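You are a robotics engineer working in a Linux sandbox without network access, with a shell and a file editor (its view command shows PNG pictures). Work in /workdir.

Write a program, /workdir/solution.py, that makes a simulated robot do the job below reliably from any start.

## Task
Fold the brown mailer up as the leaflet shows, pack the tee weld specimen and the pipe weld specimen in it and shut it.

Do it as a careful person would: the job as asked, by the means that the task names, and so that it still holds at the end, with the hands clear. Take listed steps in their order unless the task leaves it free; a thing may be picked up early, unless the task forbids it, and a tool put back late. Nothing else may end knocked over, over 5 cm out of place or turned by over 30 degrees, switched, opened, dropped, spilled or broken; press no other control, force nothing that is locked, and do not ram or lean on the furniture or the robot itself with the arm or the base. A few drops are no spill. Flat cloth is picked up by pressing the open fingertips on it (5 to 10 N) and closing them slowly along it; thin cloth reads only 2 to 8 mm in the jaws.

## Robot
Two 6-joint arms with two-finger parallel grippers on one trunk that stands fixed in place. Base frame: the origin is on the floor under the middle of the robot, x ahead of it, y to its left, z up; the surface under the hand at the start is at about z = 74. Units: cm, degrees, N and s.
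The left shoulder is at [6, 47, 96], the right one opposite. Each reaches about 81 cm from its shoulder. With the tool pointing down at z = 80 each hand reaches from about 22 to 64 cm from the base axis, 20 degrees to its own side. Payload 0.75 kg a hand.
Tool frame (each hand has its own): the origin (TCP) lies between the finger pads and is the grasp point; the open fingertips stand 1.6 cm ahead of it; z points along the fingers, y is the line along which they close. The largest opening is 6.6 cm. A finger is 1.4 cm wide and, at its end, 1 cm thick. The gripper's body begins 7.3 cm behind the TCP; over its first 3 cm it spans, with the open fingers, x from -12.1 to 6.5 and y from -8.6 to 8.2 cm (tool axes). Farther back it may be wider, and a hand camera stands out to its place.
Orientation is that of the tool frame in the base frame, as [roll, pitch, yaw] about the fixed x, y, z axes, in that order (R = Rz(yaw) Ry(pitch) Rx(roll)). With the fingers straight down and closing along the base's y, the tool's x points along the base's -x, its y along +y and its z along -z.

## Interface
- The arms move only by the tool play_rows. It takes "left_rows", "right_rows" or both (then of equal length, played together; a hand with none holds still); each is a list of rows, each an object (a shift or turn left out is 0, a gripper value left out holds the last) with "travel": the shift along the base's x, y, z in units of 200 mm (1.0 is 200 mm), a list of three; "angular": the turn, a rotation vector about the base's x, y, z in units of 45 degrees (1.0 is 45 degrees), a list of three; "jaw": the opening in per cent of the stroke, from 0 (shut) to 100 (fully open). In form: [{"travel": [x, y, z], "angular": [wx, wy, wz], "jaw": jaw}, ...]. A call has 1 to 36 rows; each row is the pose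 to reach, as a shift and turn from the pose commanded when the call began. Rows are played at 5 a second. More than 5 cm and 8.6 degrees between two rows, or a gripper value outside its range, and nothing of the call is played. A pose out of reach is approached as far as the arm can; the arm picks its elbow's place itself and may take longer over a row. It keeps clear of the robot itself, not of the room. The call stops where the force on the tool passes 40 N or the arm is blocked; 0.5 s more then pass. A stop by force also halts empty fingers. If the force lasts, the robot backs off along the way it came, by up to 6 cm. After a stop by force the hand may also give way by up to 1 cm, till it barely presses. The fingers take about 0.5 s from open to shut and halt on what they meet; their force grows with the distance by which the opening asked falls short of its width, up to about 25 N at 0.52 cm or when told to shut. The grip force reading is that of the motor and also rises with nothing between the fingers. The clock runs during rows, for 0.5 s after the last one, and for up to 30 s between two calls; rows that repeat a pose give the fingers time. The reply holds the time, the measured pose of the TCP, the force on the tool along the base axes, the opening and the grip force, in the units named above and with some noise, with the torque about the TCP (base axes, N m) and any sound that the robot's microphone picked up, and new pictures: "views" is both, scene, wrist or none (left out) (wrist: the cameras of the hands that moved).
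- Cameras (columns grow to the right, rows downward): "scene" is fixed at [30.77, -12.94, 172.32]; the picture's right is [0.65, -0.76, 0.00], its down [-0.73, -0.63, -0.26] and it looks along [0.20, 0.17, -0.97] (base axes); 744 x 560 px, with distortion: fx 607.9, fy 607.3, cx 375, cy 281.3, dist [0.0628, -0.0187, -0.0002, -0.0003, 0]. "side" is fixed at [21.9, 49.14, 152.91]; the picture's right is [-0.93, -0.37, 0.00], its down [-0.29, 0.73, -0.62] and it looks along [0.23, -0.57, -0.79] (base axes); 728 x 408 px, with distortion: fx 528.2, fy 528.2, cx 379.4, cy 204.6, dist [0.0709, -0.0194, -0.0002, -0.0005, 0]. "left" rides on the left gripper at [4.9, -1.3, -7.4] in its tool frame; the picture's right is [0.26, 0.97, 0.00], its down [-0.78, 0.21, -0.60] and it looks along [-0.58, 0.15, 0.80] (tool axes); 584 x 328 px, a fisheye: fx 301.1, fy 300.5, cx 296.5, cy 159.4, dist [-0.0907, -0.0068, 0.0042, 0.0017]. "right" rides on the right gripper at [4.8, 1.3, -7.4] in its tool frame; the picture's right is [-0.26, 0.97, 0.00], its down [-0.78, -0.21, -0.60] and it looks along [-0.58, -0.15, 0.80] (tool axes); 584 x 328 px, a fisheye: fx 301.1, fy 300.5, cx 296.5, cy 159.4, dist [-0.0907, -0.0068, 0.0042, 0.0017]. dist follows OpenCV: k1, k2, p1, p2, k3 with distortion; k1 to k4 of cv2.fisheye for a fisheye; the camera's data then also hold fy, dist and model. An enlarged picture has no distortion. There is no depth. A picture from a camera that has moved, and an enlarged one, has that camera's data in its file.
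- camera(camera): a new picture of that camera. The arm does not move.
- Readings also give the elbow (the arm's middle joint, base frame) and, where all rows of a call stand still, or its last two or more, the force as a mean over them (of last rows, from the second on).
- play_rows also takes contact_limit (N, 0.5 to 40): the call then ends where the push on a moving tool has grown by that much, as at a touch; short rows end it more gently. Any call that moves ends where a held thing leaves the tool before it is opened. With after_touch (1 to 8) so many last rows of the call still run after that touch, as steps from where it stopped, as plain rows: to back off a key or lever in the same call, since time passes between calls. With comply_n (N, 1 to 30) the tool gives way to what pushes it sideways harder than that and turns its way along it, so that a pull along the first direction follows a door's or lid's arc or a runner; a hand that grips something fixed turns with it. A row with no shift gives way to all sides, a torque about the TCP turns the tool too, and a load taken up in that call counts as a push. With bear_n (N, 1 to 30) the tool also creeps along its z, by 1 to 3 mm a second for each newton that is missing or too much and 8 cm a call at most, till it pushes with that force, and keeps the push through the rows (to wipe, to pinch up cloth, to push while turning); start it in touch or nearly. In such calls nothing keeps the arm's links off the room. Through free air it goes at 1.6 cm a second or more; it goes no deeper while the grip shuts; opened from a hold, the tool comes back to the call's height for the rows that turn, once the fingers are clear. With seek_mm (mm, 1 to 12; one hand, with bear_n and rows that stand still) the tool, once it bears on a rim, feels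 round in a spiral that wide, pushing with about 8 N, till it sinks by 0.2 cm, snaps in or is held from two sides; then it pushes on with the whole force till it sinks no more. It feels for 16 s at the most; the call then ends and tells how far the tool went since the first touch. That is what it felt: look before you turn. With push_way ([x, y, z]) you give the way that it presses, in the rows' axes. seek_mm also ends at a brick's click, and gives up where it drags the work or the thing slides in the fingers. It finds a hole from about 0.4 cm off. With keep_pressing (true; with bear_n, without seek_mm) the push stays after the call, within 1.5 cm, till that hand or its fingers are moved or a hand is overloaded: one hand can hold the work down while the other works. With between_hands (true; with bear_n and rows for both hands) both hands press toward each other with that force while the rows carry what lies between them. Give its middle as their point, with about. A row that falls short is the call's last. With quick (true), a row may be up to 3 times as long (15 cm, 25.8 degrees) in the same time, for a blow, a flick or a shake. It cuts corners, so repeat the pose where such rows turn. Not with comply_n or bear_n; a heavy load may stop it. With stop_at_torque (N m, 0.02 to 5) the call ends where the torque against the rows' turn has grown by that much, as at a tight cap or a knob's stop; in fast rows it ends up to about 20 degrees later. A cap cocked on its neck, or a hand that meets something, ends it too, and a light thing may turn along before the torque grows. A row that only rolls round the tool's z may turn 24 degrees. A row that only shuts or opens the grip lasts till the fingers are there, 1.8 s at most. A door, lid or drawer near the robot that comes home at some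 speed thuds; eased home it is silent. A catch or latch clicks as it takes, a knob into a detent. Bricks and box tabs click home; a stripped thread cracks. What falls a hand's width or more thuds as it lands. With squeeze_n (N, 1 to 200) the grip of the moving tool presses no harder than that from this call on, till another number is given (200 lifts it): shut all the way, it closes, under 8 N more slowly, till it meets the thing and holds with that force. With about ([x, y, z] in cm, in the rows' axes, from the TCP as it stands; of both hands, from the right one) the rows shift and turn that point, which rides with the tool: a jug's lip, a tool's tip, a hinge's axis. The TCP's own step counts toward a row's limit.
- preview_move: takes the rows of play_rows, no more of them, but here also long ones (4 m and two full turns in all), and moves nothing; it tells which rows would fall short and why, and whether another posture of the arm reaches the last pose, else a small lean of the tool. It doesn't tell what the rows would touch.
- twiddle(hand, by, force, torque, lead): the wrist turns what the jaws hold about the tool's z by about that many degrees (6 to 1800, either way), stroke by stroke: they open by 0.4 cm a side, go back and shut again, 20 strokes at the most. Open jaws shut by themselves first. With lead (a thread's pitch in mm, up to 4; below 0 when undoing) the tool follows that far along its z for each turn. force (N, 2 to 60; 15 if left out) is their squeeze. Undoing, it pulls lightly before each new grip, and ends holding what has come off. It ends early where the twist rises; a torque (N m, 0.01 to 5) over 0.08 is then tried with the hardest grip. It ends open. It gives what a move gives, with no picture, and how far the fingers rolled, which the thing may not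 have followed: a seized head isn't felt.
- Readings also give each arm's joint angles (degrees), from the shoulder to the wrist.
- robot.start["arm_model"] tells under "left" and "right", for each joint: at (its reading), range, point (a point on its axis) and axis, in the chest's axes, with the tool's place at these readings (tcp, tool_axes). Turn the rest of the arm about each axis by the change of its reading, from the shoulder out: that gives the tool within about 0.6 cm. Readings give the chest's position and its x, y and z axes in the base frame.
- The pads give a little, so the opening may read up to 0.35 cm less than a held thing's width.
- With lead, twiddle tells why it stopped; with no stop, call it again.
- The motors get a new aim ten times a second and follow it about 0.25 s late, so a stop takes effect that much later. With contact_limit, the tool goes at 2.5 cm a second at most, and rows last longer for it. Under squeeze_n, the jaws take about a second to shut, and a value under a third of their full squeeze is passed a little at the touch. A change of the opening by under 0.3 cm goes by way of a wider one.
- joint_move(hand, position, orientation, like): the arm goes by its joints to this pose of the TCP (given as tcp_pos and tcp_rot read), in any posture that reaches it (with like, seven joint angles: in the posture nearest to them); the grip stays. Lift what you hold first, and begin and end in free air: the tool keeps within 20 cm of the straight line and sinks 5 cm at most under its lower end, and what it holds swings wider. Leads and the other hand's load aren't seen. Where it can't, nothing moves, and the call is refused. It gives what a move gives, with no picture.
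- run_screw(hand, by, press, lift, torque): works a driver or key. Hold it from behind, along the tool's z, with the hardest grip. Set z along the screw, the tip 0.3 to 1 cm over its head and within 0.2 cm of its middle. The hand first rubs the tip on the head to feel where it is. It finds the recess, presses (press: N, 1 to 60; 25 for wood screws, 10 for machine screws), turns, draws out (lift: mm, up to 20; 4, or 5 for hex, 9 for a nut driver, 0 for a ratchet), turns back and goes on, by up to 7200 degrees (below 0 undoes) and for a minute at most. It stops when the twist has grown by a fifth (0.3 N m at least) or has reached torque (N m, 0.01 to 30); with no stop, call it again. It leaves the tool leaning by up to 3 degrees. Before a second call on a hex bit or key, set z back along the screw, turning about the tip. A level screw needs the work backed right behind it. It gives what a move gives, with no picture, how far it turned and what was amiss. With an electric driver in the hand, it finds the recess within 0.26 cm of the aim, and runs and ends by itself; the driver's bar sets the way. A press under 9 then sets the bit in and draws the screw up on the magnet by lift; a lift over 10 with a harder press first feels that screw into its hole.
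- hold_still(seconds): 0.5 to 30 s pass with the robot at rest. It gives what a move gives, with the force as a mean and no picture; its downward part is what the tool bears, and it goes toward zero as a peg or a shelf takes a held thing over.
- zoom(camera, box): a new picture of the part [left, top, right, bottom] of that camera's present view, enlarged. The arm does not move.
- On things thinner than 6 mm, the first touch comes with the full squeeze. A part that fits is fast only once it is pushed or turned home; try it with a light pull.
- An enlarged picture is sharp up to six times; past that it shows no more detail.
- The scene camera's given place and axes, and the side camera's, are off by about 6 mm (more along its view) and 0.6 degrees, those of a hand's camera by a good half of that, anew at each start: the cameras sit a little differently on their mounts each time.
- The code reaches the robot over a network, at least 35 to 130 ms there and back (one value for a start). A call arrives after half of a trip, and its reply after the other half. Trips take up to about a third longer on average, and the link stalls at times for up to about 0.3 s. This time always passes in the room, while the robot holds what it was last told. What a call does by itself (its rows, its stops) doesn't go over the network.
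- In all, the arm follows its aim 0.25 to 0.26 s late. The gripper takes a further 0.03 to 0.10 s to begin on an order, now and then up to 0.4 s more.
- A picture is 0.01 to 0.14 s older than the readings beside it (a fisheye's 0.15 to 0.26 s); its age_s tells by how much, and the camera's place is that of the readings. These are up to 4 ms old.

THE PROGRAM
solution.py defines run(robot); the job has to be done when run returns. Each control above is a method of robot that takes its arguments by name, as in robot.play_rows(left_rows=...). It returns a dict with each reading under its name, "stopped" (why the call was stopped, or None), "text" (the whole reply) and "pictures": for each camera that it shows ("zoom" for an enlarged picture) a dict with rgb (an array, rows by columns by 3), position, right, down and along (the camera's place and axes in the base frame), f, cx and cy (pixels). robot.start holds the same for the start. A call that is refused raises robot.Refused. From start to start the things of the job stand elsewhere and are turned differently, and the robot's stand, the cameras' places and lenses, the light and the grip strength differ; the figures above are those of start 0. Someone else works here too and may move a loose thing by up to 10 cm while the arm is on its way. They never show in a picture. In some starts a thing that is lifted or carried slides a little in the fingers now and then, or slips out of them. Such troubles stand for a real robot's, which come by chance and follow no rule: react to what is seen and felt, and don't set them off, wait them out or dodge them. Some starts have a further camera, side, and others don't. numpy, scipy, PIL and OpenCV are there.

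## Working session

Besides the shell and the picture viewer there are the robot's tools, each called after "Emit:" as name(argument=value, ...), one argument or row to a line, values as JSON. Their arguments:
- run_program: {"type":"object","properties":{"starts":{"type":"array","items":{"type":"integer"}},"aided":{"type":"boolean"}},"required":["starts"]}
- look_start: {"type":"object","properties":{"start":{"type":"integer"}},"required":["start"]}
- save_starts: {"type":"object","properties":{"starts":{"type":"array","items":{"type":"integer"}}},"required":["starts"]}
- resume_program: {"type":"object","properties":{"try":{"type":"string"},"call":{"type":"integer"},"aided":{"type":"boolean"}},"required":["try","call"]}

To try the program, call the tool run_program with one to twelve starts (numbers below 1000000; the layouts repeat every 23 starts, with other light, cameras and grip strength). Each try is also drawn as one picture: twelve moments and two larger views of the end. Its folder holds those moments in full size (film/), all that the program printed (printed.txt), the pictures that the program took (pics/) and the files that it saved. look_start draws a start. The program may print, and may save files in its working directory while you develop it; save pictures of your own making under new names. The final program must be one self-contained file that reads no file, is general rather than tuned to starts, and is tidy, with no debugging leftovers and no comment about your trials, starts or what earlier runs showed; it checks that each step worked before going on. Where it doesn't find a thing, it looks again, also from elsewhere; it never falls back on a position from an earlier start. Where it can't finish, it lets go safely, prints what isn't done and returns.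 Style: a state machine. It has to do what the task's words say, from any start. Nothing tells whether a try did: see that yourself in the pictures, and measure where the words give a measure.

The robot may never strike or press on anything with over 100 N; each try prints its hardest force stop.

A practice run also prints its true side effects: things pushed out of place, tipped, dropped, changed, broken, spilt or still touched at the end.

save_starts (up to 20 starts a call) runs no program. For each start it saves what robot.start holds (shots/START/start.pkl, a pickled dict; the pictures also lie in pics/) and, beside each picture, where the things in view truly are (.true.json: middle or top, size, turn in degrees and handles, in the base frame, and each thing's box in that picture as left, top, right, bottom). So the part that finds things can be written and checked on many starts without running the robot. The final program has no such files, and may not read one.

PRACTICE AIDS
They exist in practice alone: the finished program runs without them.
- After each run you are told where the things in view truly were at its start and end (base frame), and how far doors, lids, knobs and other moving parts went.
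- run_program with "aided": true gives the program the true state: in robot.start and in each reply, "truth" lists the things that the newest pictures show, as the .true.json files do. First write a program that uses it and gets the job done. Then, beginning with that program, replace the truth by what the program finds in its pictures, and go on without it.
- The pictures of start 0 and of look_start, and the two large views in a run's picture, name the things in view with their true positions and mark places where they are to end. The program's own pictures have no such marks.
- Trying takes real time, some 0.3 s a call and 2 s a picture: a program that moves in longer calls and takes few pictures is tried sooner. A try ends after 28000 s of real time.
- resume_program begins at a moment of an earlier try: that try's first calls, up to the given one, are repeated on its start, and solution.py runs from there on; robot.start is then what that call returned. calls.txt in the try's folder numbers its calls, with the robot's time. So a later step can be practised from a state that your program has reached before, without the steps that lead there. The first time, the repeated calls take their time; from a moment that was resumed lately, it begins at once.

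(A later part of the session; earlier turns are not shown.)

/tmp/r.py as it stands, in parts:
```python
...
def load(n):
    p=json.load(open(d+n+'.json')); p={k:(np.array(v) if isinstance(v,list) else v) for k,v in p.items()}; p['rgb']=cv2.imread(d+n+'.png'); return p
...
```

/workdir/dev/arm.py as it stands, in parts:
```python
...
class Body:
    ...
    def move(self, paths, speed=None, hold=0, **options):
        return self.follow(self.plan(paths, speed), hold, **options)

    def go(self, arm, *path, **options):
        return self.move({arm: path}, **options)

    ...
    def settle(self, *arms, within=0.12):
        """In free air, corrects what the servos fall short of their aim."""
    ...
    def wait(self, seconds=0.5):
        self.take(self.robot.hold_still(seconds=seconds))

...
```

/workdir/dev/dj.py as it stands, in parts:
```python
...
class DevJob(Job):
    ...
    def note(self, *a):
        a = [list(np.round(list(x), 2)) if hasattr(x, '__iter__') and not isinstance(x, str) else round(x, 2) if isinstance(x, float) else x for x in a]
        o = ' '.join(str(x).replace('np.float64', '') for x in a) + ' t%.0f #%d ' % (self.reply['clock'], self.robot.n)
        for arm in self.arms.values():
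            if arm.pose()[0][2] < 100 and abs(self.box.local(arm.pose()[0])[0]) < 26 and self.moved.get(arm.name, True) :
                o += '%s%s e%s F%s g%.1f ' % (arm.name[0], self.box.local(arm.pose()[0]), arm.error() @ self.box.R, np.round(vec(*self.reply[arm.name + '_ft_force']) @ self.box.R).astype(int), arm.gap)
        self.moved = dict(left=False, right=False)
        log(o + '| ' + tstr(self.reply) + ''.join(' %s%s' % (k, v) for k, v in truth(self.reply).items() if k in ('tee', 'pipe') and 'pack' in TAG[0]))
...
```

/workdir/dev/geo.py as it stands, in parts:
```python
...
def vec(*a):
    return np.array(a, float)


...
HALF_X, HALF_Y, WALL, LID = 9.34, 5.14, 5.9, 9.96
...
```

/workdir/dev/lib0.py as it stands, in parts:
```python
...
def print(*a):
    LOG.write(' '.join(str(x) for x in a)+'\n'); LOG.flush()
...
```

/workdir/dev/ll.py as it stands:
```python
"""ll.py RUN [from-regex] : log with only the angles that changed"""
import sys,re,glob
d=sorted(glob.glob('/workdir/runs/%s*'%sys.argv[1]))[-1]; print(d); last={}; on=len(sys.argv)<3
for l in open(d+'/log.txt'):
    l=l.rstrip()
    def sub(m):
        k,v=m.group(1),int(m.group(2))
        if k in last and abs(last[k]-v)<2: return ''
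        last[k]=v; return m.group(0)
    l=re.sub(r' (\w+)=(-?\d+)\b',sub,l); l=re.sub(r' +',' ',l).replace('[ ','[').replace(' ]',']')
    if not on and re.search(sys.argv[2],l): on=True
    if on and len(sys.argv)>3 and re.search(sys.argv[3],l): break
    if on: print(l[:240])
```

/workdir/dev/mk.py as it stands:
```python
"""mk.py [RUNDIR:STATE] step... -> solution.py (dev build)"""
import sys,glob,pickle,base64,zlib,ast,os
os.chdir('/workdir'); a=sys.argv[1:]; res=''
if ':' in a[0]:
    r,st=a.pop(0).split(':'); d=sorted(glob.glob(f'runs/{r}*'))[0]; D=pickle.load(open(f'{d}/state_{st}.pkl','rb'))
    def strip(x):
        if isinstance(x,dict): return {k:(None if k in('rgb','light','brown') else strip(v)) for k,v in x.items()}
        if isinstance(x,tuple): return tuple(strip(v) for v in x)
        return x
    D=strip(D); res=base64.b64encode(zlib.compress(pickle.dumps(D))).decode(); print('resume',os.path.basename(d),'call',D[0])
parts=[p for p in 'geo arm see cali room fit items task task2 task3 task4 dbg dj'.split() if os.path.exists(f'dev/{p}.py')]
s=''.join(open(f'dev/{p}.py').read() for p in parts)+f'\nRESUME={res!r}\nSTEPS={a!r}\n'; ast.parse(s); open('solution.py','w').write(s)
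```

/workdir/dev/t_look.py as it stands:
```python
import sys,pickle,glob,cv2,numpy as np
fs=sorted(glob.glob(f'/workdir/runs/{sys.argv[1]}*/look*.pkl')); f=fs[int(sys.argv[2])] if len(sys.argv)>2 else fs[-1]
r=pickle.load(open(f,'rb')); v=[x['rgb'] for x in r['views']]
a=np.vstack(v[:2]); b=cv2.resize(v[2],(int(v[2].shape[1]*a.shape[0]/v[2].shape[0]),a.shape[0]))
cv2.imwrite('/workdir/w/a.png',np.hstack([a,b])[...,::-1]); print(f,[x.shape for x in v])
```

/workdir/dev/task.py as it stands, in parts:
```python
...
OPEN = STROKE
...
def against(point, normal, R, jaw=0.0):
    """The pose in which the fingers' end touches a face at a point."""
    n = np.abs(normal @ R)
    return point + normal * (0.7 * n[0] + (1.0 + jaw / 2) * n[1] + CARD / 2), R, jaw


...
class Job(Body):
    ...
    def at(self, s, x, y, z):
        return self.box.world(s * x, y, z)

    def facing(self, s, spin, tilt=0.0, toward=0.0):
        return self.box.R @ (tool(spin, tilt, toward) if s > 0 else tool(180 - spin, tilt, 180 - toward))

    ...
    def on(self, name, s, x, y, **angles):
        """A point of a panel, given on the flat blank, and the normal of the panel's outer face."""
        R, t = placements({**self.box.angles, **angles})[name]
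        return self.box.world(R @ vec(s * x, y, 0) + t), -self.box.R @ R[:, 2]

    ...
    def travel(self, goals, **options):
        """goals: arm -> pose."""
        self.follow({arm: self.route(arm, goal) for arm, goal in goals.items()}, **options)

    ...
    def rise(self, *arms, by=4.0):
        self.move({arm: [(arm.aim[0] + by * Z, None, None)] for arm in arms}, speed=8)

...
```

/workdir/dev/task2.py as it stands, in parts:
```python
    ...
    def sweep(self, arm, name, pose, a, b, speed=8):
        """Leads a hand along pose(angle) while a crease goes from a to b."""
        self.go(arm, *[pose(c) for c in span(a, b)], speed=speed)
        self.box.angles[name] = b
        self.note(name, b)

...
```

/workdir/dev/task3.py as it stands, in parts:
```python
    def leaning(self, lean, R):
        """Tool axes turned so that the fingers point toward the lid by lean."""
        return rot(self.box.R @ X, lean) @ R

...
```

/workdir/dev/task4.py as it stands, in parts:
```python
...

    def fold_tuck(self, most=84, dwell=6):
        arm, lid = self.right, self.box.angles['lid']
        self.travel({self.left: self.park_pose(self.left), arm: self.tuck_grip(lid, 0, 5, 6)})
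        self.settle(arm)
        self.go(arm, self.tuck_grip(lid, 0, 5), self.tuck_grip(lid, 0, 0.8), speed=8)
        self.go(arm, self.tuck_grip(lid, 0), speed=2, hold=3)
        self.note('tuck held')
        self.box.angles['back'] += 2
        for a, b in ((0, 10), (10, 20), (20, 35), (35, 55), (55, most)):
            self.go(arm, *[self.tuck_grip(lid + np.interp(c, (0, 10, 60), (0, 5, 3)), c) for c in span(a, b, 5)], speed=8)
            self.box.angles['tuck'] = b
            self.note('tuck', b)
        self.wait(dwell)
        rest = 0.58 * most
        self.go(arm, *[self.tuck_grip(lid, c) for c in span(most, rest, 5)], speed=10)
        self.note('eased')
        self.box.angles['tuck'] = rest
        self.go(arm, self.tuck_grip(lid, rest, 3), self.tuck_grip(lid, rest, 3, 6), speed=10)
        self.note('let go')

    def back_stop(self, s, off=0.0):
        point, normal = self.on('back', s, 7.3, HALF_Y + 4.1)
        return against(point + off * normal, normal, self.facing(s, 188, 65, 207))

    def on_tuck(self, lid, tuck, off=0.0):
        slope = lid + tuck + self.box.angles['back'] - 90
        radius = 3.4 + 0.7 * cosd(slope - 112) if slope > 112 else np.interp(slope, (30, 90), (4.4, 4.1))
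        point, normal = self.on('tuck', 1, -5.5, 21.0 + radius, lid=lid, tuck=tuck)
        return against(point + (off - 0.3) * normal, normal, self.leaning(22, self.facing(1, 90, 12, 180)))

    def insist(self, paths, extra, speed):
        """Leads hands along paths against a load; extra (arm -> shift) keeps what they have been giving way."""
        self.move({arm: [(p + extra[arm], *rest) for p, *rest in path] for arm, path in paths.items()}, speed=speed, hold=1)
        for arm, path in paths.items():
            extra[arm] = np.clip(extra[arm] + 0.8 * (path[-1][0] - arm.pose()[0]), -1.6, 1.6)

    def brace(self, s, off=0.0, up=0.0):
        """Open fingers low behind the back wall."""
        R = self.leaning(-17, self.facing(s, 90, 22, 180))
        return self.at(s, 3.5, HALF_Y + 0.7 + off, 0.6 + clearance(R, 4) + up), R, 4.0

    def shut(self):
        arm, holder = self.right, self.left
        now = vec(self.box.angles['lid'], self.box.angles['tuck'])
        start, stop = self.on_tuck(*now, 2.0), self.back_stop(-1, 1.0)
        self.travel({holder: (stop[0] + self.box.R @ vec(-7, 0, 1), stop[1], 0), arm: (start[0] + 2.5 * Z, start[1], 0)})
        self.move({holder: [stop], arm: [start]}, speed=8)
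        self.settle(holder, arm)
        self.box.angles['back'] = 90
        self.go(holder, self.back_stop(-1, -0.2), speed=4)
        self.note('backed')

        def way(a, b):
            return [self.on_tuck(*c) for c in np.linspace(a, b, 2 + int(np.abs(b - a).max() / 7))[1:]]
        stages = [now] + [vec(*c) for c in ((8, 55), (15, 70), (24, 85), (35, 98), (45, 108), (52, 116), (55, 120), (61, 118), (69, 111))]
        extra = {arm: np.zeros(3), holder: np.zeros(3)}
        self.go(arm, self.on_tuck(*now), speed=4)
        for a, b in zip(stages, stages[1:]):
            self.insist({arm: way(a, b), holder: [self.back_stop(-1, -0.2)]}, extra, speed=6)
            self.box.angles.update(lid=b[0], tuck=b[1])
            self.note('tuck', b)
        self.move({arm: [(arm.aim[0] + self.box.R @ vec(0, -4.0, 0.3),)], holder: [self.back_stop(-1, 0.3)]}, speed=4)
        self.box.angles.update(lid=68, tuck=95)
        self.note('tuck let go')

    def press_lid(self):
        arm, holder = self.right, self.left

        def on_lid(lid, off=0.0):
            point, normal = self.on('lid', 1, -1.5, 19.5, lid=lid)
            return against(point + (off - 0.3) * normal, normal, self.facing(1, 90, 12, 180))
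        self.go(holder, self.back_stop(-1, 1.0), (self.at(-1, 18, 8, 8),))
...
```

```bash
cd /workdir; python3 - <<'E'
s=open('dev/task4.py').read()
a=s.index("    def on_tuck(self"); b=s.index("    def insist(")
s=s[:a]+'''    def on_tuck(self, lid, tuck, off=0.0, spare=OPEN):
        """One finger on the tuck flap; the other is clear of the lid by spare."""
        R = self.leaning(max(lid + tuck / 2 - 90, 20), self.facing(1, 0, 10, 180))
        across = R[:, 1] * np.sign(R[:, 1] @ self.box.R @ Y)
        point, normal = self.on('tuck', 1, -4.0, 21.0 + np.interp(lid + tuck, (50, 100, 125), (4.0, 3.8, 3.2)), lid=lid, tuck=tuck)
        n = np.abs(normal @ R)
        inner = point + normal * (0.7 * n[0] + 0.5 * n[1] + off) + 0.5 * across
        point, normal = self.on('lid', 1, -4.0, 18.0, lid=lid)
        jaw = min(((point - inner) @ normal + 0.7 * abs(normal @ R[:, 0])) / (across @ normal) + spare, OPEN)
        return inner + across * jaw / 2, R, jaw

    def on_lid(self, lid, off=0.0):
        """The rear finger on the lid; the other is out over the front wall."""
        R = self.leaning(np.interp(lid, (66, 90), (26, 8)), self.facing(1, 0, 10, 180))
        across = R[:, 1] * np.sign(R[:, 1] @ self.box.R @ Y)
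        point, normal = self.on('lid', 1, -4.0, 17.4, lid=lid)
        return point + normal * (0.7 * abs(normal @ R[:, 0]) + off) - across * OPEN / 2, R, OPEN

'''+s[b:]
a=s.index("    def brace("); 
s=s[:a]+'''    def shut(self):
        arm, holder = self.right, self.left
        now = vec(self.box.angles['lid'], self.box.angles['tuck'])
        start, stop = self.on_tuck(*now, 2.0), self.back_stop(-1, 1.0)
        self.travel({holder: (stop[0] + self.box.R @ vec(-7, 0, 1), stop[1], 0), arm: (start[0] + 2.5 * Z, *start[1:])})
        self.move({holder: [stop], arm: [start]}, speed=8)
        self.settle(holder, arm)
        self.box.angles['back'] = 90
        self.move({holder: [self.back_stop(-1, -0.2)], arm: [self.on_tuck(*now)]}, speed=4)
        self.note('backed')
        stages = [(*now, 0, OPEN), (8, 55, 0, OPEN), (15, 70, 0, OPEN), (24, 85, 0, OPEN), (35, 98, 0, 3), (44, 108, 0, 1.5), (48, 114, 0, 0),
                  (52, 118, 0, 0), (60, 118, 0, 0), (67, 116, 0, 0)]
        extra = {arm: np.zeros(3)}
        for a, b in zip(stages, stages[1:]):
            way = [self.on_tuck(*c) for c in np.linspace(a, b, 3)[1:]]
            self.insist({arm: way}, extra, speed=6)
            self.box.angles.update(lid=b[0], tuck=b[1])
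            self.note('tuck', b)
        self.go(arm, self.on_lid(68), speed=4)
        self.box.angles.update(lid=68, tuck=95)
        self.note('tuck let go')
        self.sweep(arm, 'lid', self.on_lid, 68, 80, 4)
        self.sweep(arm, 'lid', self.on_lid, 80, 90, 3)
        self.sweep(arm, 'lid', self.on_lid, 90, 96, 3)
        self.wait(10)
        self.note('held shut')
        self.go(holder, self.back_stop(-1, 1.0), (self.at(-1, 18, 8, 8),))
        self.rise(arm, by=8)
        self.note('shut')
'''
open('dev/task4.py','w').write(s)
E
python3 dev/mk.py 050:look shut look && python3 dev/mock.py 14; tail -22 w/mock/log.txt | cut -c1-150
```

```text
resume 050_start14 call 410
calls 410 pictures 0 time 0

 last):
  File "solution.py", line 1514, in run
    eval('job.' + step + ('' if '(' in step else '()')); job.save(step.replace('(', '_').replace(')', '').replace(',', '_'))
    ~~~~^^^^^^^^^^^^^^^^^^^^^^^^^^^^^^^^^^^^^^^^^^^^^^^
  File "<string>", line 1, in <module>
  File "solution.py", line 1372, in shut
    self.travel({holder: (stop[0] + self.box.R @ vec(-7, 0, 1), stop[1], 0), arm: (start[0] + 2.5 * Z, *start[1:])})
    ~~~~~~~~~~~^^^^^^^^^^^^^^^^^^^^^^^^^^^^^^^^^^^^^^^^^^^^^^^^^^^^^^^^^^^^^^^^^^^^^^^^^^^^^^^^^^^^^^^^^^^^^^^^^^^^^
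  File "solution.py", line 842, in travel
    self.follow({arm: self.route(arm, goal) for arm, goal in goals.items()}, **options)
                      ~~~~~~~~~~^^^^^^^^^^^
  File "solution.py", line 837, in route
    raise Trouble('the %s hand cannot reach %s' % (arm.name, np.round(goal[0], 1)))
sol.Trouble: the right hand cannot reach [47.   3.7 98.4]
```

```bash
cd /workdir; python3 - <<'E'
s=open('dev/task4.py').read()
s=s.replace('''        R = self.leaning(max(lid + tuck / 2 - 90, 20), self.facing(1, 0, 10, 180))
''','''        R = self.leaning(max(lid + tuck / 2 - 90, 20), self.facing(1, 0, np.interp(lid, (0, 30), (22, 10)), 180))
''').replace("(across @ normal) + spare, OPEN)","(across @ normal) + spare, np.interp(lid, (6, 22), (0, OPEN)))")
open('dev/task4.py','w').write(s)
E
python3 dev/mk.py 050:look shut look && python3 dev/mock.py 14; tail -22 w/mock/log.txt | cut -c1-170
```

```text
resume 050_start14 call 410
calls 423 pictures 0 time 22

shut: l.q2lim/ 4.9#413(1.0); l.tip/back -0.0#415(1.0); r.tip/tuck -0.3#418(0.8); r.tip/lid -0.5#423(0.8); r.root/lid 0.3#423(0.8); r.root/tuck 0.3#423(0.8); 
tuck [(24.0), (85.0), (0.0), (6.6)] t15 #418 r[-4.    1.22 15.43] e[ 0. -0. -0.] F[0 0 0] g6.6 | (36.5, -0.2, 74.1, -88.0, 0) 
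tuck [np.int64(35), np.int64(98), np.int64(0), np.int64(3)] t17 #419 r[-4.    0.1  13.42] e[ 0. -0. -0.] F[0 0 0] g5.9 | (36.5, -0.2, 74.1, -88.0, 0) 
tuck [(44.0), (108.0), (0.0), (1.5)] t18 #420 r[-4.   -1.06 11.53] e[ 0. -0. -0.] F[0 0 0] g4.5 | (36.5, -0.2, 74.1, -88.0, 0) 
tuck [np.int64(48), np.int64(114), np.int64(0), np.int64(0)] t19 #421 r[-4.   -1.77 10.52] e[ 0. -0. -0.] F[0 0 0] g3.1 | (36.5, -0.2, 74.1, -88.0, 0) 
tuck [np.int64(52), np.int64(118), np.int64(0), np.int64(0)] t20 #422 r[-4.   -1.82  9.86] e[0. 0. 0.] F[0 0 0] g3.1 | (36.5, -0.2, 74.1, -88.0, 0) 
tuck [np.int64(60), np.int64(118), np.int64(0), np.int64(0)] t22 #423 r[-4.   -2.28  8.85] e[0. 0. 0.] F[0 0 0] g3.1 | (36.5, -0.2, 74.1, -88.0, 0) 
e(step.replace('(', '_').replace(')', '').replace(',', '_'))
    ~~~~^^^^^^^^^^^^^^^^^^^^^^^^^^^^^^^^^^^^^^^^^^^^^^^
  File "<string>", line 1, in <module>
  File "solution.py", line 1383, in shut
    self.insist({arm: way}, extra, speed=6)
    ~~~~~~~~~~~^^^^^^^^^^^^^^^^^^^^^^^^^^^^
  File "solution.py", line 1364, in insist
    self.move({arm: [(p + extra[arm], *rest) for p, *rest in path] for arm, path in paths.items()}, speed=speed, hold=1)
    ~~~~~~~~~^^^^^^^^^^^^^^^^^^^^^^^^^^^^^^^^^^^^^^^^^^^^^^^^^^^^^^^^^^^^^^^^^^^^^^^^^^^^^^^^^^^^^^^^^^^^^^^^^^^^^^^^^^^
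  File "solution.py", line 414, in move
    return self.follow(self.plan(paths, speed), hold, **options)
                       ~~~~~~~~~^^^^^^^^^^^^^^
  File "solution.py", line 396, in plan
    raise Trouble('the %s hand cannot reach %s' % (arm.name, np.round(tip, 1)))
sol.Trouble: the right hand cannot reach [37.   3.9 82.4]
```

```bash
cd /workdir; sed -i 's/self.facing(1, 0, np.interp(lid, (0, 30), (22, 10)), 180)/self.facing(1, 180, np.interp(lid, (0, 30), (22, 10)), 180)/; s/(26, 8)), self.facing(1, 0, 10, 180)/(26, 8)), self.facing(1, 180, 10, 180)/; s/np.interp(lid + tuck, (50, 100, 125), (4.0, 3.8, 3.2))/np.interp(lid + tuck, (50, 100, 125), (4.3, 4.0, 3.5))/' dev/task4.py; sed -i "s/self.note('tuck', b)$/self.note('tuck', str(b))/" dev/task4.py
python3 dev/mk.py 050:look shut look && python3 dev/mock.py 14; tail -12 w/mock/log.txt | cut -c1-170
```

```text
resume 050_start14 call 410
calls 435 pictures 3 time 39

shut: l.q2lim/ 4.9#412(1.0); l.tip/back -0.0#414(1.0); r.tip/tuck -0.4#416(0.7); r.tip/lid -0.0#420(0.7); r.tip/front -0.0#424(0.3); 
tuck (52, 118, 0, 0) t14 #421 r[-4.   -1.72  9.62] e[0. 0. 0.] F[0 0 0] g3.4 | (36.5, -0.2, 74.1, -88.0, 0) 
tuck (60, 118, 0, 0) t15 #422 r[-4.   -2.15  8.63] e[0. 0. 0.] F[0 0 0] g3.4 | (36.5, -0.2, 74.1, -88.0, 0) 
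tuck (67, 116, 0, 0) t17 #423 r[-4.   -2.47  7.72] e[ 0. -0.  0.] F[0 0 0] g3.5 | (36.5, -0.2, 74.1, -88.0, 0) 
tuck let go t18 #424 r[-4.   -3.73  7.14] e[ 0. -0.  0.] F[0 0 0] g6.6 | (36.5, -0.2, 74.1, -88.0, 0) 
lid 80 t20 #425 r[-4.   -4.28  6.38] e[0. 0. 0.] F[0 0 0] g6.6 | (36.5, -0.2, 74.1, -88.0, 0) 
lid 90 t22 #426 r[-4.   -4.49  5.71] e[0. 0. 0.] F[0 0 0] g6.6 | (36.5, -0.2, 74.1, -88.0, 0) 
lid 96 t23 #427 r[-4.   -4.47  5.05] e[ 0. -0.  0.] F[0 0 0] g6.6 | (36.5, -0.2, 74.1, -88.0, 0) 
held shut t33 #428 | (36.5, -0.2, 74.1, -88.0, 0) 
shut t36 #430 l[-18.   8.   8.] e[-0. -0. -0.] F[0 0 0] g0.0 r[-4.   -4.47 13.05] e[ 0. -0. -0.] F[0 0 0] g6.6 | (36.5, -0.2, 74.1, -88.0, 0) 
== done shut call 430 t 35.699999999999996
LOOK #435 (36.5, -0.2, 74.1, -88.0, 0) front=89 back=90 lid=96 tuck=95 fearR=89 bearR=89 wingR=92 outerR=90 topR=83 innerR=97 fearL=89 bearL=89 wingL=95 outerL=90 topL=89
== done look call 435 t 38.9
```

Emit:
resume_program(
  try="050_start14",
  call=410,
  aided=true,
)

```text
start 14: the program ran to its end; ended at 886 s after 29 calls; force stops 0; side effects: none; picture: runs/052_start14/film.png
truly, at the start (base frame, cm): brown mailer middle [36.5, -0.2, 74.1], turned -88.0 degrees; tee weld specimen middle [54.1, -17.2, 74.8], turned -37.0 degrees; brown mailer inside top [36.9, -0.1, 74.3], turned -88.0 degrees; pipe weld specimen middle [53.1, 17.1, 74.8], turned 166.0 degrees; brown mailer left outer wall middle [36.0, 12.1, 74.1], turned to -0.0 degrees (shut 90.0, open 0.0); brown mailer left wall top middle [35.9, 15.4, 74.1], turned to -0.0 degrees (shut 90.0, open 0.0); brown mailer left back ear middle [44.0, 11.4, 74.1], turned to 0.0 degrees (shut 90.0, open 0.0); brown mailer left inner wall middle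 [35.8, 18.6, 74.1], turned to -0.0 degrees (shut 90.0, open 0.0); brown mailer left front ear middle [28.1, 10.8, 74.1], turned to -0.0 degrees (shut 90.0, open 0.0); brown mailer left lid wing middle [52.2, 10.8, 74.1], turned to 0.0 degrees (shut 90.0, open 0.0); brown mailer back wall middle [44.6, 0.2, 74.1], turned to -0.0 degrees (shut 90.0, open 0.0); brown mailer front wall middle [28.5, -0.5, 74.1], turned to -0.0 degrees (shut 90.0, open 0.0); brown mailer right front ear middle [29.0, -11.7, 74.1], turned to -0.0 degrees (shut 90.0, open 0.0); brown mailer right wall top middle [37.1, -15.7, 74.1], turned to -0.0 degrees (shut 90.0, open 0.0); brown mailer right inner wall middle [37.3, -18.9, 74.1], turned to -0.0 degrees (shut 90.0, open 0.0); brown mailer lid middle [52.6, 0.5, 74.1], turned to -0.0 degrees (shut 90.0, open 0.0)
truly, at the end (base frame, cm): brown mailer middle [39.9, 0.7, 74.1], turned -83.0 degrees; tee weld specimen middle [40.9, -2.4, 75.1], turned 96.0 degrees; brown mailer inside top [40.3, 0.8, 74.3], turned -83.0 degrees; pipe weld specimen middle [39.5, 4.3, 75.1], turned -59.0 degrees; brown mailer left wall top middle [38.8, 9.7, 80.1], turned to 89.2 degrees (shut 90.0, open 0.0); brown mailer right wall top middle [41.0, -8.2, 80.1], turned to 82.6 degrees (shut 90.0, open 0.0); brown mailer left outer wall middle [38.8, 10.0, 77.1], turned to 89.5 degrees (shut 90.0, open 0.0); brown mailer left front ear middle [35.6, 9.3, 77.2], turned to 89.4 degrees (shut 90.0, open 0.0); brown mailer right front ear middle [37.8, -8.6, 77.2], turned to 89.4 degrees (shut 90.0, open 0.0); brown mailer left inner wall middle [38.9, 9.3, 77.2], turned to 90.1 degrees (shut 90.0, open 0.0); brown mailer left lid wing middle [39.1, 8.7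, 77.7], turned to 94.8 degrees (shut 90.0, open 0.0); brown mailer right outer wall middle [41.1, -8.5, 77.1], turned to 89.6 degrees (shut 90.0, open 0.0); brown mailer right inner wall middle [41.0, -7.8, 77.3], turned to 96.6 degrees (shut 90.0, open 0.0); brown mailer right lid wing middle [41.0, -7.3, 77.7], turned to 92.2 degrees (shut 90.0, open 0.0); brown mailer lid middle [40.0, 0.7, 79.8], turned to 91.4 degrees (shut 90.0, open 0.0); brown mailer front wall middle [34.5, 0.1, 77.1], turned to 83.2 degrees (shut 90.0, open 0.0)
truly, parts that move: brown mailer left outer wall turns from 90 (shut) to 0 (open) degrees: -0 at the start, -0 to 89.5 on the way, 89.5 at the end; brown mailer left wall top turns from 90 (shut) to 0 (open) degrees: -0 at the start, -0 to 89.3 on the way, 89.2 at the end; brown mailer left back ear turns from 90 (shut) to 0 (open) degrees: 0 at the start, 0 to 0 on the way, 0 at the end; brown mailer left inner wall turns from 90 (shut) to 0 (open) degrees: -0 at the start, -0 to 90.1 on the way, 90.1 at the end; brown mailer left front ear turns from 90 (shut) to 0 (open) degrees: -0 at the start, -0 to 89.4 on the way, 89.4 at the end; brown mailer left lid wing turns from 90 (shut) to 0 (open) degrees: 0 at the start, 0 to 94.9 on the way, 94.8 at the end; brown mailer back wall turns from 90 (shut) to 0 (open) degrees: -0 at the start, -0 to 91.3 on the way, 91.3 at the end; brown mailer front wall turns from 90 (shut) to 0 (open) degrees: -0 at the start, -0 to 88.8 on the way, 83.2 at the end
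```

```bash
cd /workdir; python3 dev/ll.py "" | tail -40
```

```text
/workdir/runs/052_start14
backed t847 #416 l[-7.38 6.21 4.26] e[-0.08 0.14 0.01] F[6 16 -9] g0.0 r[-3.93 2.79 19.52] e[0.07 0.05 -0.12] F[-19 11 0] g0.0 | (38.8, 0.4, 74.1, -91.0, 0) front=89 back=90 tuck=43 wingR=92 topR=83 innerR=97 fearL=89 wingL=95 outerL=90 top
tuck (8, 55, 0, 6.6) t848 #417 r[-3.85 1.27 18.58] e[0.15 0.19 -0.03] F[-5 4 5] g0.8 | (38.8, 0.4, 74.1, -91.0, 0) lid=8 tuck=53
tuck (15, 70, 0, 6.6) t850 #418 r[-3.8 1.02 17.49] e[0.32 0.43 0.25] F[17 -8 0] g3.7 | (38.7, 0.4, 74.1, -91.0, 0) lid=12 tuck=68
tuck (24, 85, 0, 6.6) t851 #419 r[-4.17 0.79 15.53] e[0.11 0.18 0.37] F[16 -8 2] g6.6 | (38.5, 0.7, 74.1, -91.0, 0) lid=20 tuck=85
tuck (35, 98, 0, 3) t852 #420 r[-4.31 -0.43 13.27] e[-0.16 -0.24 0.33] F[-2 1 8] g6.2 | (38.6, 0.8, 74.1, -92.0, 0) lid=32 tuck=96
tuck (44, 108, 0, 1.5) t854 #421 r[-4.37 -1.61 11.22] e[-0.47 -0.71 0.23] F[-6 1 6] g4.8 | (38.8, 0.8, 74.1, -92.0, 0) lid=42 tuck=102
tuck (48, 114, 0, 0) t855 #422 r[-4.33 -2.02 10.57] e[-0.72 -0.9 0.53] F[0 -2 8] g3.4 | (38.8, 0.8, 74.1, -92.0, 0) lid=46 tuck=108
tuck (52, 118, 0, 0) t856 #423 r[-4.18 -2.13 9.59] e[-0.83 -1.24 0.45] F[-6 0 8] g3.5 | (39.2, 0.7, 74.1, -90.0, 0) lid=54
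!! #424 stopped in row 4 (right hand): the held thing left the tool; the commanded pose is now the measured one []
 {'left_ft_force': [0.8, -0.7, -0.5], 'left_torque': [0.03, 0.08, -0.14], 'left_gripper_force': 23.9, 'left_joint angles': [24.6, 62.1, 0.0, 62.5, 64.8, 81.7, -103.1], 'right_ft_force': [-4.4, -9.1, 0.0], 'right_torque': [0.17, -0.11, 0.11]
!! #425 stopped (right hand): the held thing left the tool; the commanded pose is now the measured one []
 {'left_ft_force': [1.3, -0.9, 0.5], 'left_torque': [-0.02, 0.02, -0.06], 'left_gripper_force': 24.3, 'left_joint angles': [24.5, 62.1, 0.0, 62.5, 64.8, 81.7, -103.1], 'right_ft_force': [3.9, 8.3, 1.6], 'right_torque': [-0.15, 0.05, -0.05],
tuck (60, 118, 0, 0) t859 #426 r[-4.24 -2.46 9.] e[-1.04 -1.46 0.82] F[-12 2 2] g3.5 | (39.4, 0.8, 74.1, -90.0, 0) lid=58 tuck=105
tuck (67, 116, 0, 0) t861 #427 r[-3.66 -2.06 7.32] e[-0.65 -0.98 0.35] F[-1 -3 8] g3.5 | (40.4, 0.6, 74.1, -84.0, 0) lid=71
tuck let go t863 #428 r[-3.62 -2.81 7.47] e[0.38 0.92 0.33] F[14 -3 5] g6.6 | (40.0, 0.7, 74.1, -83.0, 0) front=83 lid=62 tuck=99
lid 80 t865 #429 r[-3.69 -3.56 6.49] e[0.31 0.72 0.11] F[15 -5 4] g6.6 | (40.0, 0.7, 74.1, -83.0, 0) lid=77 tuck=97
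lid 90 t866 #430 r[-3.68 -3.79 5.76] e[0.32 0.7 0.05] F[14 -5 4] g6.6 | (40.0, 0.7, 74.1, -83.0, 0) lid=88 tuck=91
lid 96 t868 #431 r[-3.76 -3.81 5.31] e[0.24 0.66 0.26] F[-1 1 7] g6.6 | (40.0, 0.7, 74.1, -83.0, 0) lid=91 tuck=88
held shut t878 #432 | (40.0, 0.8, 74.1, -83.0, 0)
shut t881 #434 l[-18.53 8.17 7.38] e[-0.53 0.17 -0.62] F[4 14 -8] g0.0 r[-3.78 -4.47 12.7] e[0.22 -0.01 -0.35] F[-1 0 -6] g6.6 | (39.9, 0.7, 74.1, -83.0, 0)
== done shut call 434 t 881.3
LOOK #439 (39.9, 0.7, 74.1, -83.0, 0) fearR=89 bearR=89 outerR=90 bearL=89
== done look call 439 t 885.3
```

```bash
cd /workdir; python3 dev/t_look.py 052; tail -3 runs/052*/log.txt; python3 - <<'E'
import json
t=json.load(open('/workdir/shots/14/pics/000_scene.true.json'))
for x in t['things'][:30]:
    if x['name'] in ('brown mailer','brown mailer inside','brown mailer lid','brown mailer front wall','brown mailer tuck flap'): print(x)
E
```

```text
/workdir/runs/052_start14/look439.pkl [(328, 584, 3), (328, 584, 3), (564, 744, 3)]
== done shut call 434 t 881.3
LOOK #439 (39.9, 0.7, 74.1, -83.0, 0) front=83 back=91 lid=91 tuck=88 fearR=89 bearR=89 wingR=92 outerR=90 topR=83 innerR=97 fearL=89 bearL=89 wingL=95 outerL=90 topL=89 innerL=90
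== done look call 439 t 885.3
{'name': 'brown mailer', 'centre': [36.5, -0.2, 74.1], 'size': [18.6, 10.3, 0.3], 'yaw': -88.0, 'tilt': 0, 'foot_top_z': [74.0, 74.3], 'box': [296, 290, 413, 393]}
{'name': 'brown mailer inside', 'top': [36.9, -0.1, 74.3], 'size': [14.2, 7.6], 'yaw': -88.0}
{'name': 'brown mailer front wall', 'centre': [28.5, -0.5, 74.1], 'moves': 'turns', 'axis': [-0.04, 1.0, 0.0], 'pivot': [31.4, -0.4, 74.1], 'now': -0.0, 'shut_open': [90.0, 0.0], 'box': [279, 339, 381, 421]}
{'name': 'brown mailer lid', 'centre': [52.6, 0.5, 74.1], 'moves': 'turns', 'axis': [0.04, -1.0, 0.0], 'pivot': [47.6, 0.3, 74.1], 'now': -0.0, 'shut_open': [90.0, 0.0], 'box': [349, 224, 452, 314]}
```

View /workdir/w/a.png

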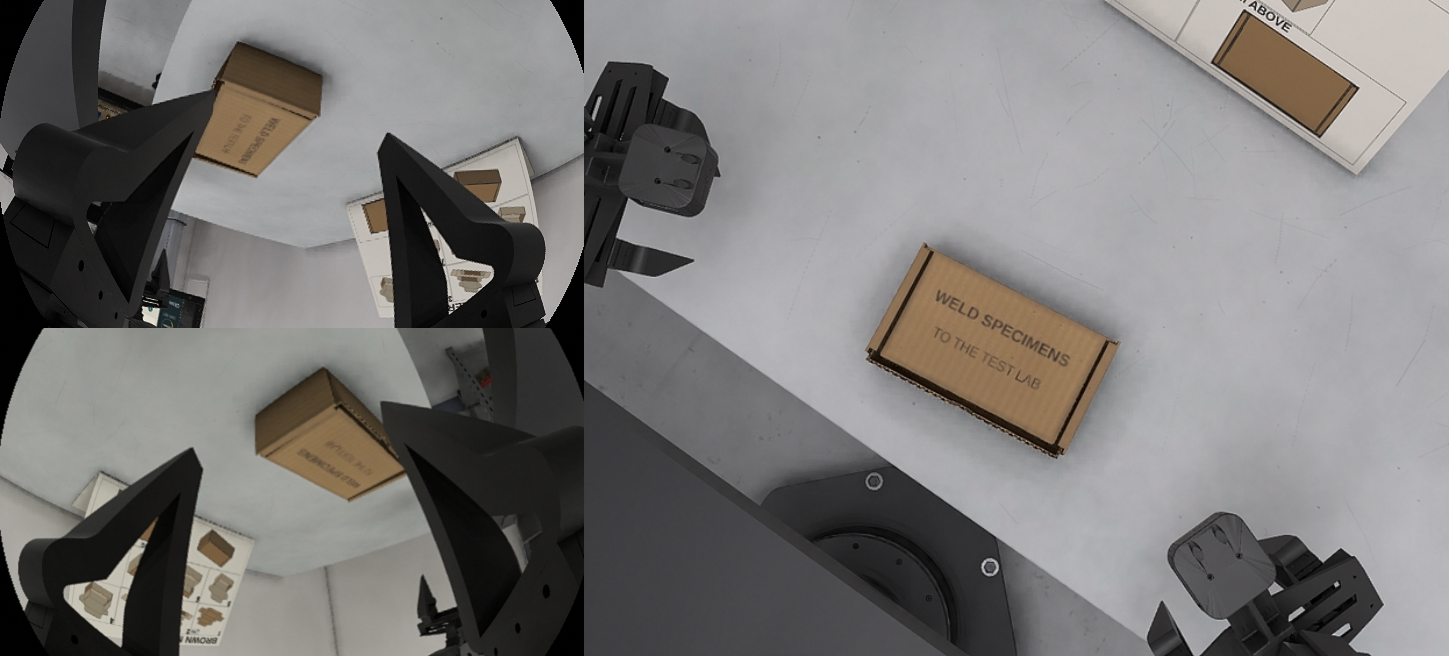

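```bash
cd /workdir
python3 - <<'E'
s=open('dev/task4.py').read()
a=s.index("        stages = [(*now, 0, OPEN)")
s=s[:a]+'''        stages = [(*now, 0, OPEN, 0), (8, 55, 0, OPEN, 0), (15, 70, 0, OPEN, 0), (24, 85, 0, OPEN, 0.2), (35, 98, 0, 3, 0.6), (43, 108, 0, 1.0, 1.0),
                  (47, 116, 0, -0.3, 0.8), (51, 122, 0, -0.4, 0.4), (60, 122, 0, -0.4, 0.3), (68, 118, 0, -0.3, 0.3)]
        for a, b in zip(stages, stages[1:]):
            way = [(self.on_tuck(*c[:4]), c[4]) for c in np.linspace(a, b, 3)[1:]]
            self.go(arm, *[(p + push * self.box.R @ vec(0.5, 1, -0.4), R, jaw) for (p, R, jaw), push in way], speed=6)
            self.box.angles.update(lid=b[0], tuck=b[1])
            self.note('tuck', str(b))
        self.go(arm, self.on_lid(72), speed=4)
        self.box.angles.update(lid=68, tuck=95)
        self.note('tuck let go')
        self.sweep(arm, 'lid', self.on_lid, 72, 82, 4)
        self.sweep(arm, 'lid', self.on_lid, 82, 94, 3)
        self.box.angles.update(lid=90, tuck=90)
        self.wait(8)
        self.note('held shut')
        self.rise(arm, by=3)
        R = self.leaning(25, self.facing(1, 90, 10, 180))
        spot = self.at(1, -5.5, -HALF_Y, 4.4)
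        out = -self.box.R @ Y
        self.go(arm, (self.at(1, -4, -7, 10),), against(spot + 2.0 * out + 4 * Z, out, R), against(spot + 2.0 * out, out, R))
        self.go(arm, against(spot - 1.0 * out, out, R), speed=3, hold=8)
        self.note('front pushed')
        self.move({arm: [against(spot + 2.0 * out, out, R), against(spot + 2.5 * out + 6 * Z, out, R)],
                   holder: [self.back_stop(-1, 1.0), (self.at(-1, 18, 8, 8),)]}, speed=8)
        self.note('shut')
'''
s=s.replace("def fold_tuck(self, most=84","def fold_tuck(self, most=88")
open('dev/task4.py','w').write(s)
E
python3 dev/mk.py 050:look shut look 'wait(30)' look && python3 dev/mock.py 14; tail -12 w/mock/log.txt | cut -c1-170
```

```text
resume 050_start14 call 410
calls 442 pictures 6 time 74

shut: l.q2lim/ 4.9#412(1.0); l.tip/back -0.0#414(1.0); r.tip/tuck -0.4#419(1.0); r.tip/lid -0.3#426(1.0); r.tip/front -0.5#430(0.4); 
tuck let go t17 #424 r[-4.   -3.95  6.9 ] e[0. 0. 0.] F[0 0 0] g6.6 | (36.5, -0.2, 74.1, -88.0, 0) 
lid 82 t19 #425 r[-4.   -4.34  6.25] e[0. 0. 0.] F[0 0 0] g6.6 | (36.5, -0.2, 74.1, -88.0, 0) 
lid 94 t20 #426 r[-4.   -4.48  5.27] e[-0. -0.  0.] F[0 0 0] g6.6 | (36.5, -0.2, 74.1, -88.0, 0) 
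held shut t28 #427 | (36.5, -0.2, 74.1, -88.0, 0) 
front pushed t36 #430 r[-5.5 -5.   4.4] e[ 0. -0. -0.] F[0 0 0] g0.0 | (36.5, -0.2, 74.1, -88.0, 0) 
shut t38 #431 l[-18.   8.   8.] e[-0. -0. -0.] F[0 0 0] g0.0 r[-5.5 -8.5 10.4] e[ 0. -0. -0.] F[0 0 0] g0.0 | (36.5, -0.2, 74.1, -88.0, 0) 
== done shut call 431 t 38.400000000000006
LOOK #436 (36.5, -0.2, 74.1, -88.0, 0) front=89 back=90 lid=90 tuck=90 fearR=89 bearR=89 wingR=92 outerR=90 topR=83 innerR=97 fearL=89 bearL=89 wingL=95 outerL=90 topL=89
== done look call 436 t 42.60000000000001
== done wait_30 call 437 t 72.60000000000001
LOOK #442 (36.5, -0.2, 74.1, -88.0, 0) front=89 back=90 lid=90 tuck=90 fearR=89 bearR=89 wingR=92 outerR=90 topR=83 innerR=97 fearL=89 bearL=89 wingL=95 outerL=90 topL=89
== done look call 442 t 74.00000000000001
```

Emit:
resume_program(
  try="050_start14",
  call=410,
  aided=true,
)

```text
start 14: the program ran to its end; ended at 923 s after 34 calls; force stops 0; side effects: none; picture: runs/053_start14/film.png
truly, at the start (base frame, cm): brown mailer middle [36.5, -0.2, 74.1], turned -88.0 degrees; tee weld specimen middle [54.1, -17.2, 74.8], turned -37.0 degrees; brown mailer inside top [36.9, -0.1, 74.3], turned -88.0 degrees; pipe weld specimen middle [53.1, 17.1, 74.8], turned 166.0 degrees; brown mailer left outer wall middle [36.0, 12.1, 74.1], turned to -0.0 degrees (shut 90.0, open 0.0); brown mailer left wall top middle [35.9, 15.4, 74.1], turned to -0.0 degrees (shut 90.0, open 0.0); brown mailer left back ear middle [44.0, 11.4, 74.1], turned to 0.0 degrees (shut 90.0, open 0.0); brown mailer left inner wall middle [35.8, 18.6, 74.1], turned to -0.0 degrees (shut 90.0, open 0.0); brown mailer left front ear middle [28.1, 10.8, 74.1], turned to -0.0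 degrees (shut 90.0, open 0.0); brown mailer left lid wing middle [52.2, 10.8, 74.1], turned to 0.0 degrees (shut 90.0, open 0.0); brown mailer back wall middle [44.6, 0.2, 74.1], turned to -0.0 degrees (shut 90.0, open 0.0); brown mailer front wall middle [28.5, -0.5, 74.1], turned to -0.0 degrees (shut 90.0, open 0.0); brown mailer right front ear middle [29.0, -11.7, 74.1], turned to -0.0 degrees (shut 90.0, open 0.0); brown mailer right wall top middle [37.1, -15.7, 74.1], turned to -0.0 degrees (shut 90.0, open 0.0); brown mailer right inner wall middle [37.3, -18.9, 74.1], turned to -0.0 degrees (shut 90.0, open 0.0); brown mailer lid middle [52.6, 0.5, 74.1], turned to -0.0 degrees (shut 90.0, open 0.0)
truly, at the end (base frame, cm): brown mailer middle [34.8, 2.0, 74.1], turned -85.0 degrees; tee weld specimen middle [36.2, -1.4, 75.1], turned 94.0 degrees; pipe weld specimen middle [35.2, 5.6, 75.1], turned -62.0 degrees; brown mailer left lid wing middle [34.7, 10.1, 81.4], turned to 94.6 degrees (shut 90.0, open 0.0); brown mailer left wall top middle [34.1, 11.0, 80.1], turned to 89.1 degrees (shut 90.0, open 0.0); brown mailer right lid wing middle [36.0, -6.0, 81.4], turned to 92.1 degrees (shut 90.0, open 0.0); brown mailer right wall top middle [35.6, -7.0, 80.1], turned to 82.6 degrees (shut 90.0, open 0.0); brown mailer left front ear middle [30.9, 10.8, 77.2], turned to 89.4 degrees (shut 90.0, open 0.0); brown mailer right front ear middle [32.3, -7.2, 77.2], turned to 89.4 degrees (shut 90.0, open 0.0); brown mailer left outer wall middle [34.1, 11.4, 77.1], turned to 89.4 degrees (shut 90.0, open 0.0); brown mailer right outer wall middle [35.6, -7.3, 77.1], turned to 89.5 degrees (shut 90.0, open 0.0); brown mailer left inner wall middle [34.1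, 10.7, 77.2], turned to 90.2 degrees (shut 90.0, open 0.0); brown mailer right inner wall middle [35.5, -6.6, 77.3], turned to 96.7 degrees (shut 90.0, open 0.0); brown mailer left back ear middle [37.3, 11.3, 77.2], turned to 89.4 degrees (shut 90.0, open 0.0); brown mailer right back ear middle [38.8, -6.7, 77.2], turned to 89.4 degrees (shut 90.0, open 0.0); brown mailer tuck flap middle [30.7, 1.7, 84.6], turned to 73.8 degrees (shut 90.0, open 0.0)
truly, parts that move: brown mailer left outer wall turns from 90 (shut) to 0 (open) degrees: -0 at the start, -0 to 89.5 on the way, 89.4 at the end; brown mailer left wall top turns from 90 (shut) to 0 (open) degrees: -0 at the start, -0 to 89.3 on the way, 89.1 at the end; brown mailer left back ear turns from 90 (shut) to 0 (open) degrees: 0 at the start, 0 to 89.4 on the way, 89.4 at the end; brown mailer left inner wall turns from 90 (shut) to 0 (open) degrees: -0 at the start, -0 to 90.2 on the way, 90.2 at the end; brown mailer left front ear turns from 90 (shut) to 0 (open) degrees: -0 at the start, -0 to 89.4 on the way, 89.4 at the end; brown mailer left lid wing turns from 90 (shut) to 0 (open) degrees: 0 at the start, 0 to 94.9 on the way, 94.6 at the end; brown mailer back wall turns from 90 (shut) to 0 (open) degrees: -0 at the start, -0 to 91.3 on the way, 83.3 at the end; brown mailer front wall turns from 90 (shut) to 0 (open) degrees: -0 at the start, -0 to 88.8 on the way, 83.2 at the end
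```

```bash
cd /workdir; python3 dev/ll.py "" | tail -40; tail -2 runs/053*/log.txt
```

```text
/workdir/runs/053_start14
backed t847 #416 l[-7.38 6.21 4.26] e[-0.08 0.14 0.01] F[6 16 -9] g0.0 r[-3.93 2.79 19.52] e[0.07 0.05 -0.12] F[-19 11 0] g0.0 | (38.8, 0.4, 74.1, -91.0, 0) front=89 back=90 tuck=43 wingR=92 topR=83 innerR=97 fearL=89 wingL=95 outerL=90 top
tuck (8, 55, 0, 6.6, 0) t849 #417 r[-3.85 1.22 18.56] e[0.15 0.13 -0.05] F[-5 3 5] g0.8 | (38.8, 0.4, 74.1, -91.0, 0) lid=8 tuck=53
tuck (15, 70, 0, 6.6, 0) t850 #418 r[-3.75 1.11 17.51] e[0.25 0.37 0.29] F[16 -8 0] g3.7 | (38.7, 0.4, 74.1, -90.0, 0) lid=11 tuck=68
tuck (24, 85, 0, 6.6, 0.2) t851 #419 r[-3.81 1.4 15.73] e[0.09 0.2 0.46] F[15 -8 2] g6.6 | (38.6, 0.4, 74.1, -90.0, 0) lid=17 tuck=88
tuck (35, 98, 0, 3, 0.6) t852 #420 r[-3.89 0.52 13.58] e[-0.19 -0.11 0.54] F[0 0 8] g6.2 | (38.7, 0.5, 74.1, -90.0, 0) lid=26 tuck=105
tuck (43, 108, 0, 1.0, 1.0) t853 #421 r[-3.92 -0.73 11.3] e[-0.42 -0.51 0.31] F[-1 0 5] g4.4 | (38.9, 0.5, 74.1, -91.0, 0) lid=32 tuck=116
tuck (47, 116, 0, -0.3, 0.8) t854 #422 r[-3.82 -0.91 10.7] e[-0.22 0.02 0.7] F[-3 1 10] g3.0 | (38.8, 0.4, 74.1, -91.0, 0) lid=40 tuck=128
tuck (51, 122, 0, -0.4, 0.4) t856 #423 r[-3.93 -1.23 10.2] e[-0.13 0.1 0.73] F[-15 7 1] g3.0 | (38.8, 0.5, 74.1, -91.0, 0) lid=45
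tuck (60, 122, 0, -0.4, 0.3) t857 #424 r[-3.97 -1.81 9.16] e[-0.12 0.09 0.77] F[-13 4 1] g3.0 | (38.8, 0.6, 74.1, -91.0, 0) lid=54
tuck (68, 118, 0, -0.3, 0.3) t859 #425 r[-3.88 -2.47 7.55] e[-0.03 -0.21 0.18] F[5 -2 5] g3.1 | (38.9, 0.5, 74.1, -91.0, 0) lid=67 tuck=123
tuck let go t862 #426 r[-3.78 -3.05 7.62] e[0.22 0.9 0.72] F[12 -3 6] g6.6 | (37.6, 0.6, 74.1, -89.0, 0) front=83 lid=52 tuck=104
lid 82 t863 #427 r[-3.84 -3.82 6.83] e[0.16 0.52 0.58] F[15 -7 6] g6.6 | (37.6, 0.6, 74.1, -89.0, 0) lid=69 tuck=99
lid 94 t865 #428 r[-4.02 -3.95 6.37] e[-0.02 0.53 1.11] F[16 -9 11] g6.5 | (37.6, 0.7, 74.1, -89.0, 0) lid=79 tuck=96
held shut t874 #429 | (37.6, 0.7, 74.1, -89.0, 0)
front pushed t882 #432 r[-6.53 -6.04 5.77] e[-1.03 -1.05 1.37] F[7 -6 12] g0.0 | (36.2, 2.7, 74.1, -88.0, 0) back=83 lid=100 tuck=79
shut t884 #433 l[-18.05 8.14 8.05] e[-0.05 0.14 0.05] F[3 15 -8] g0.0 r[-5.33 -8.57 10.16] e[0.17 -0.07 -0.24] F[-1 -1 -7] g0.0 | (34.8, 2.1, 74.1, -85.0, 0) lid=64
== done shut call 433 t 884.3
LOOK #438 (34.8, 2.0, 74.1, -85.0, 0) lid=59 tuck=74 fearR=89 bearR=89 outerR=90 bearL=89
== done look call 438 t 889.3
== done wait_30 call 439 t 920.2
LOOK #444 (34.8, 2.0, 74.1, -85.0, 0)
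== done look call 444 t 922.5
LOOK #444 (34.8, 2.0, 74.1, -85.0, 0) front=83 back=83 lid=59 tuck=74 fearR=89 bearR=89 wingR=92 outerR=90 topR=83 innerR=97 fearL=89 bearL=89 wingL=95 outerL=89 topL=89 innerL=90
== done look call 444 t 922.5
```

```bash
cd /workdir; python3 - <<'E'
s=open('dev/task4.py').read()
a=s.index("    def on_lid(self"); b=s.index("    def insist(")
s=s[:a]+'''    def on_lid(self, lid, lean, jaw):
        """The rear finger on the lid."""
        R = self.leaning(lean, self.facing(1, 180, np.interp(lean, (0, 30), (16, 10)), 180))
        across = R[:, 1] * np.sign(R[:, 1] @ self.box.R @ Y)
        point, normal = self.on('lid', 1, -4.0, 17.8, lid=lid)
        return point + normal * 0.7 * abs(normal @ R[:, 0]) - across * jaw / 2, R, jaw

'''+s[b:]
a=s.index("        self.go(arm, self.on_lid(72), speed=4)")
s=s[:a]+'''        self.box.angles.update(lid=70, tuck=102)
        for lid, lean, jaw in ((72, 22, 4.0), (77, 3, 4.2), (82, 3, OPEN), (92, 6, OPEN), (101, 8, OPEN)):
            self.go(arm, self.on_lid(lid, lean, jaw), speed=6)
            self.box.angles.update(lid=min(lid, 92), tuck=np.interp(lid, (70, 90), (102, 90)))
            self.note('lid', lid)
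        self.wait(15)
        self.note('held shut')
        self.go(arm, self.on_lid(94, 16, OPEN), self.on_lid(94, 16, 3.0), speed=4, hold=4)
        self.note('front pushed')
        self.go(arm, self.on_lid(94, 16, 4.5), speed=4)
        self.note('opened')
        self.go(arm, (arm.aim[0] + 1.5 * Z,), speed=2)
        self.note('eased')
        self.move({arm: [(arm.aim[0] + 2 * Z,), (arm.aim[0] + 8 * Z,)], holder: [self.back_stop(-1, 1.0), (self.at(-1, 18, 8, 8),)]}, speed=8)
        self.note('shut')
'''
open('dev/task4.py','w').write(s)
E
python3 dev/mk.py 050:look shut look 'wait(30)' look && python3 dev/mock.py 14; tail -3 w/mock/log.txt | cut -c1-170
```

```text
resume 050_start14 call 410
calls 444 pictures 6 time 78

shut: l.q2lim/ 4.9#412(1.0); l.tip/back -0.0#414(1.0); r.tip/tuck -0.5#424(0.2); r.tip/lid -0.4#430(0.2); r.tip/front -0.5#430(0.7); 
== done wait_30 call 439 t 77.0
LOOK #444 (36.5, -0.2, 74.1, -88.0, 0) front=89 back=90 lid=92 tuck=90 fearR=89 bearR=89 wingR=92 outerR=90 topR=83 innerR=97 fearL=89 bearL=89 wingL=95 outerL=90 topL=89
== done look call 444 t 78.4
```

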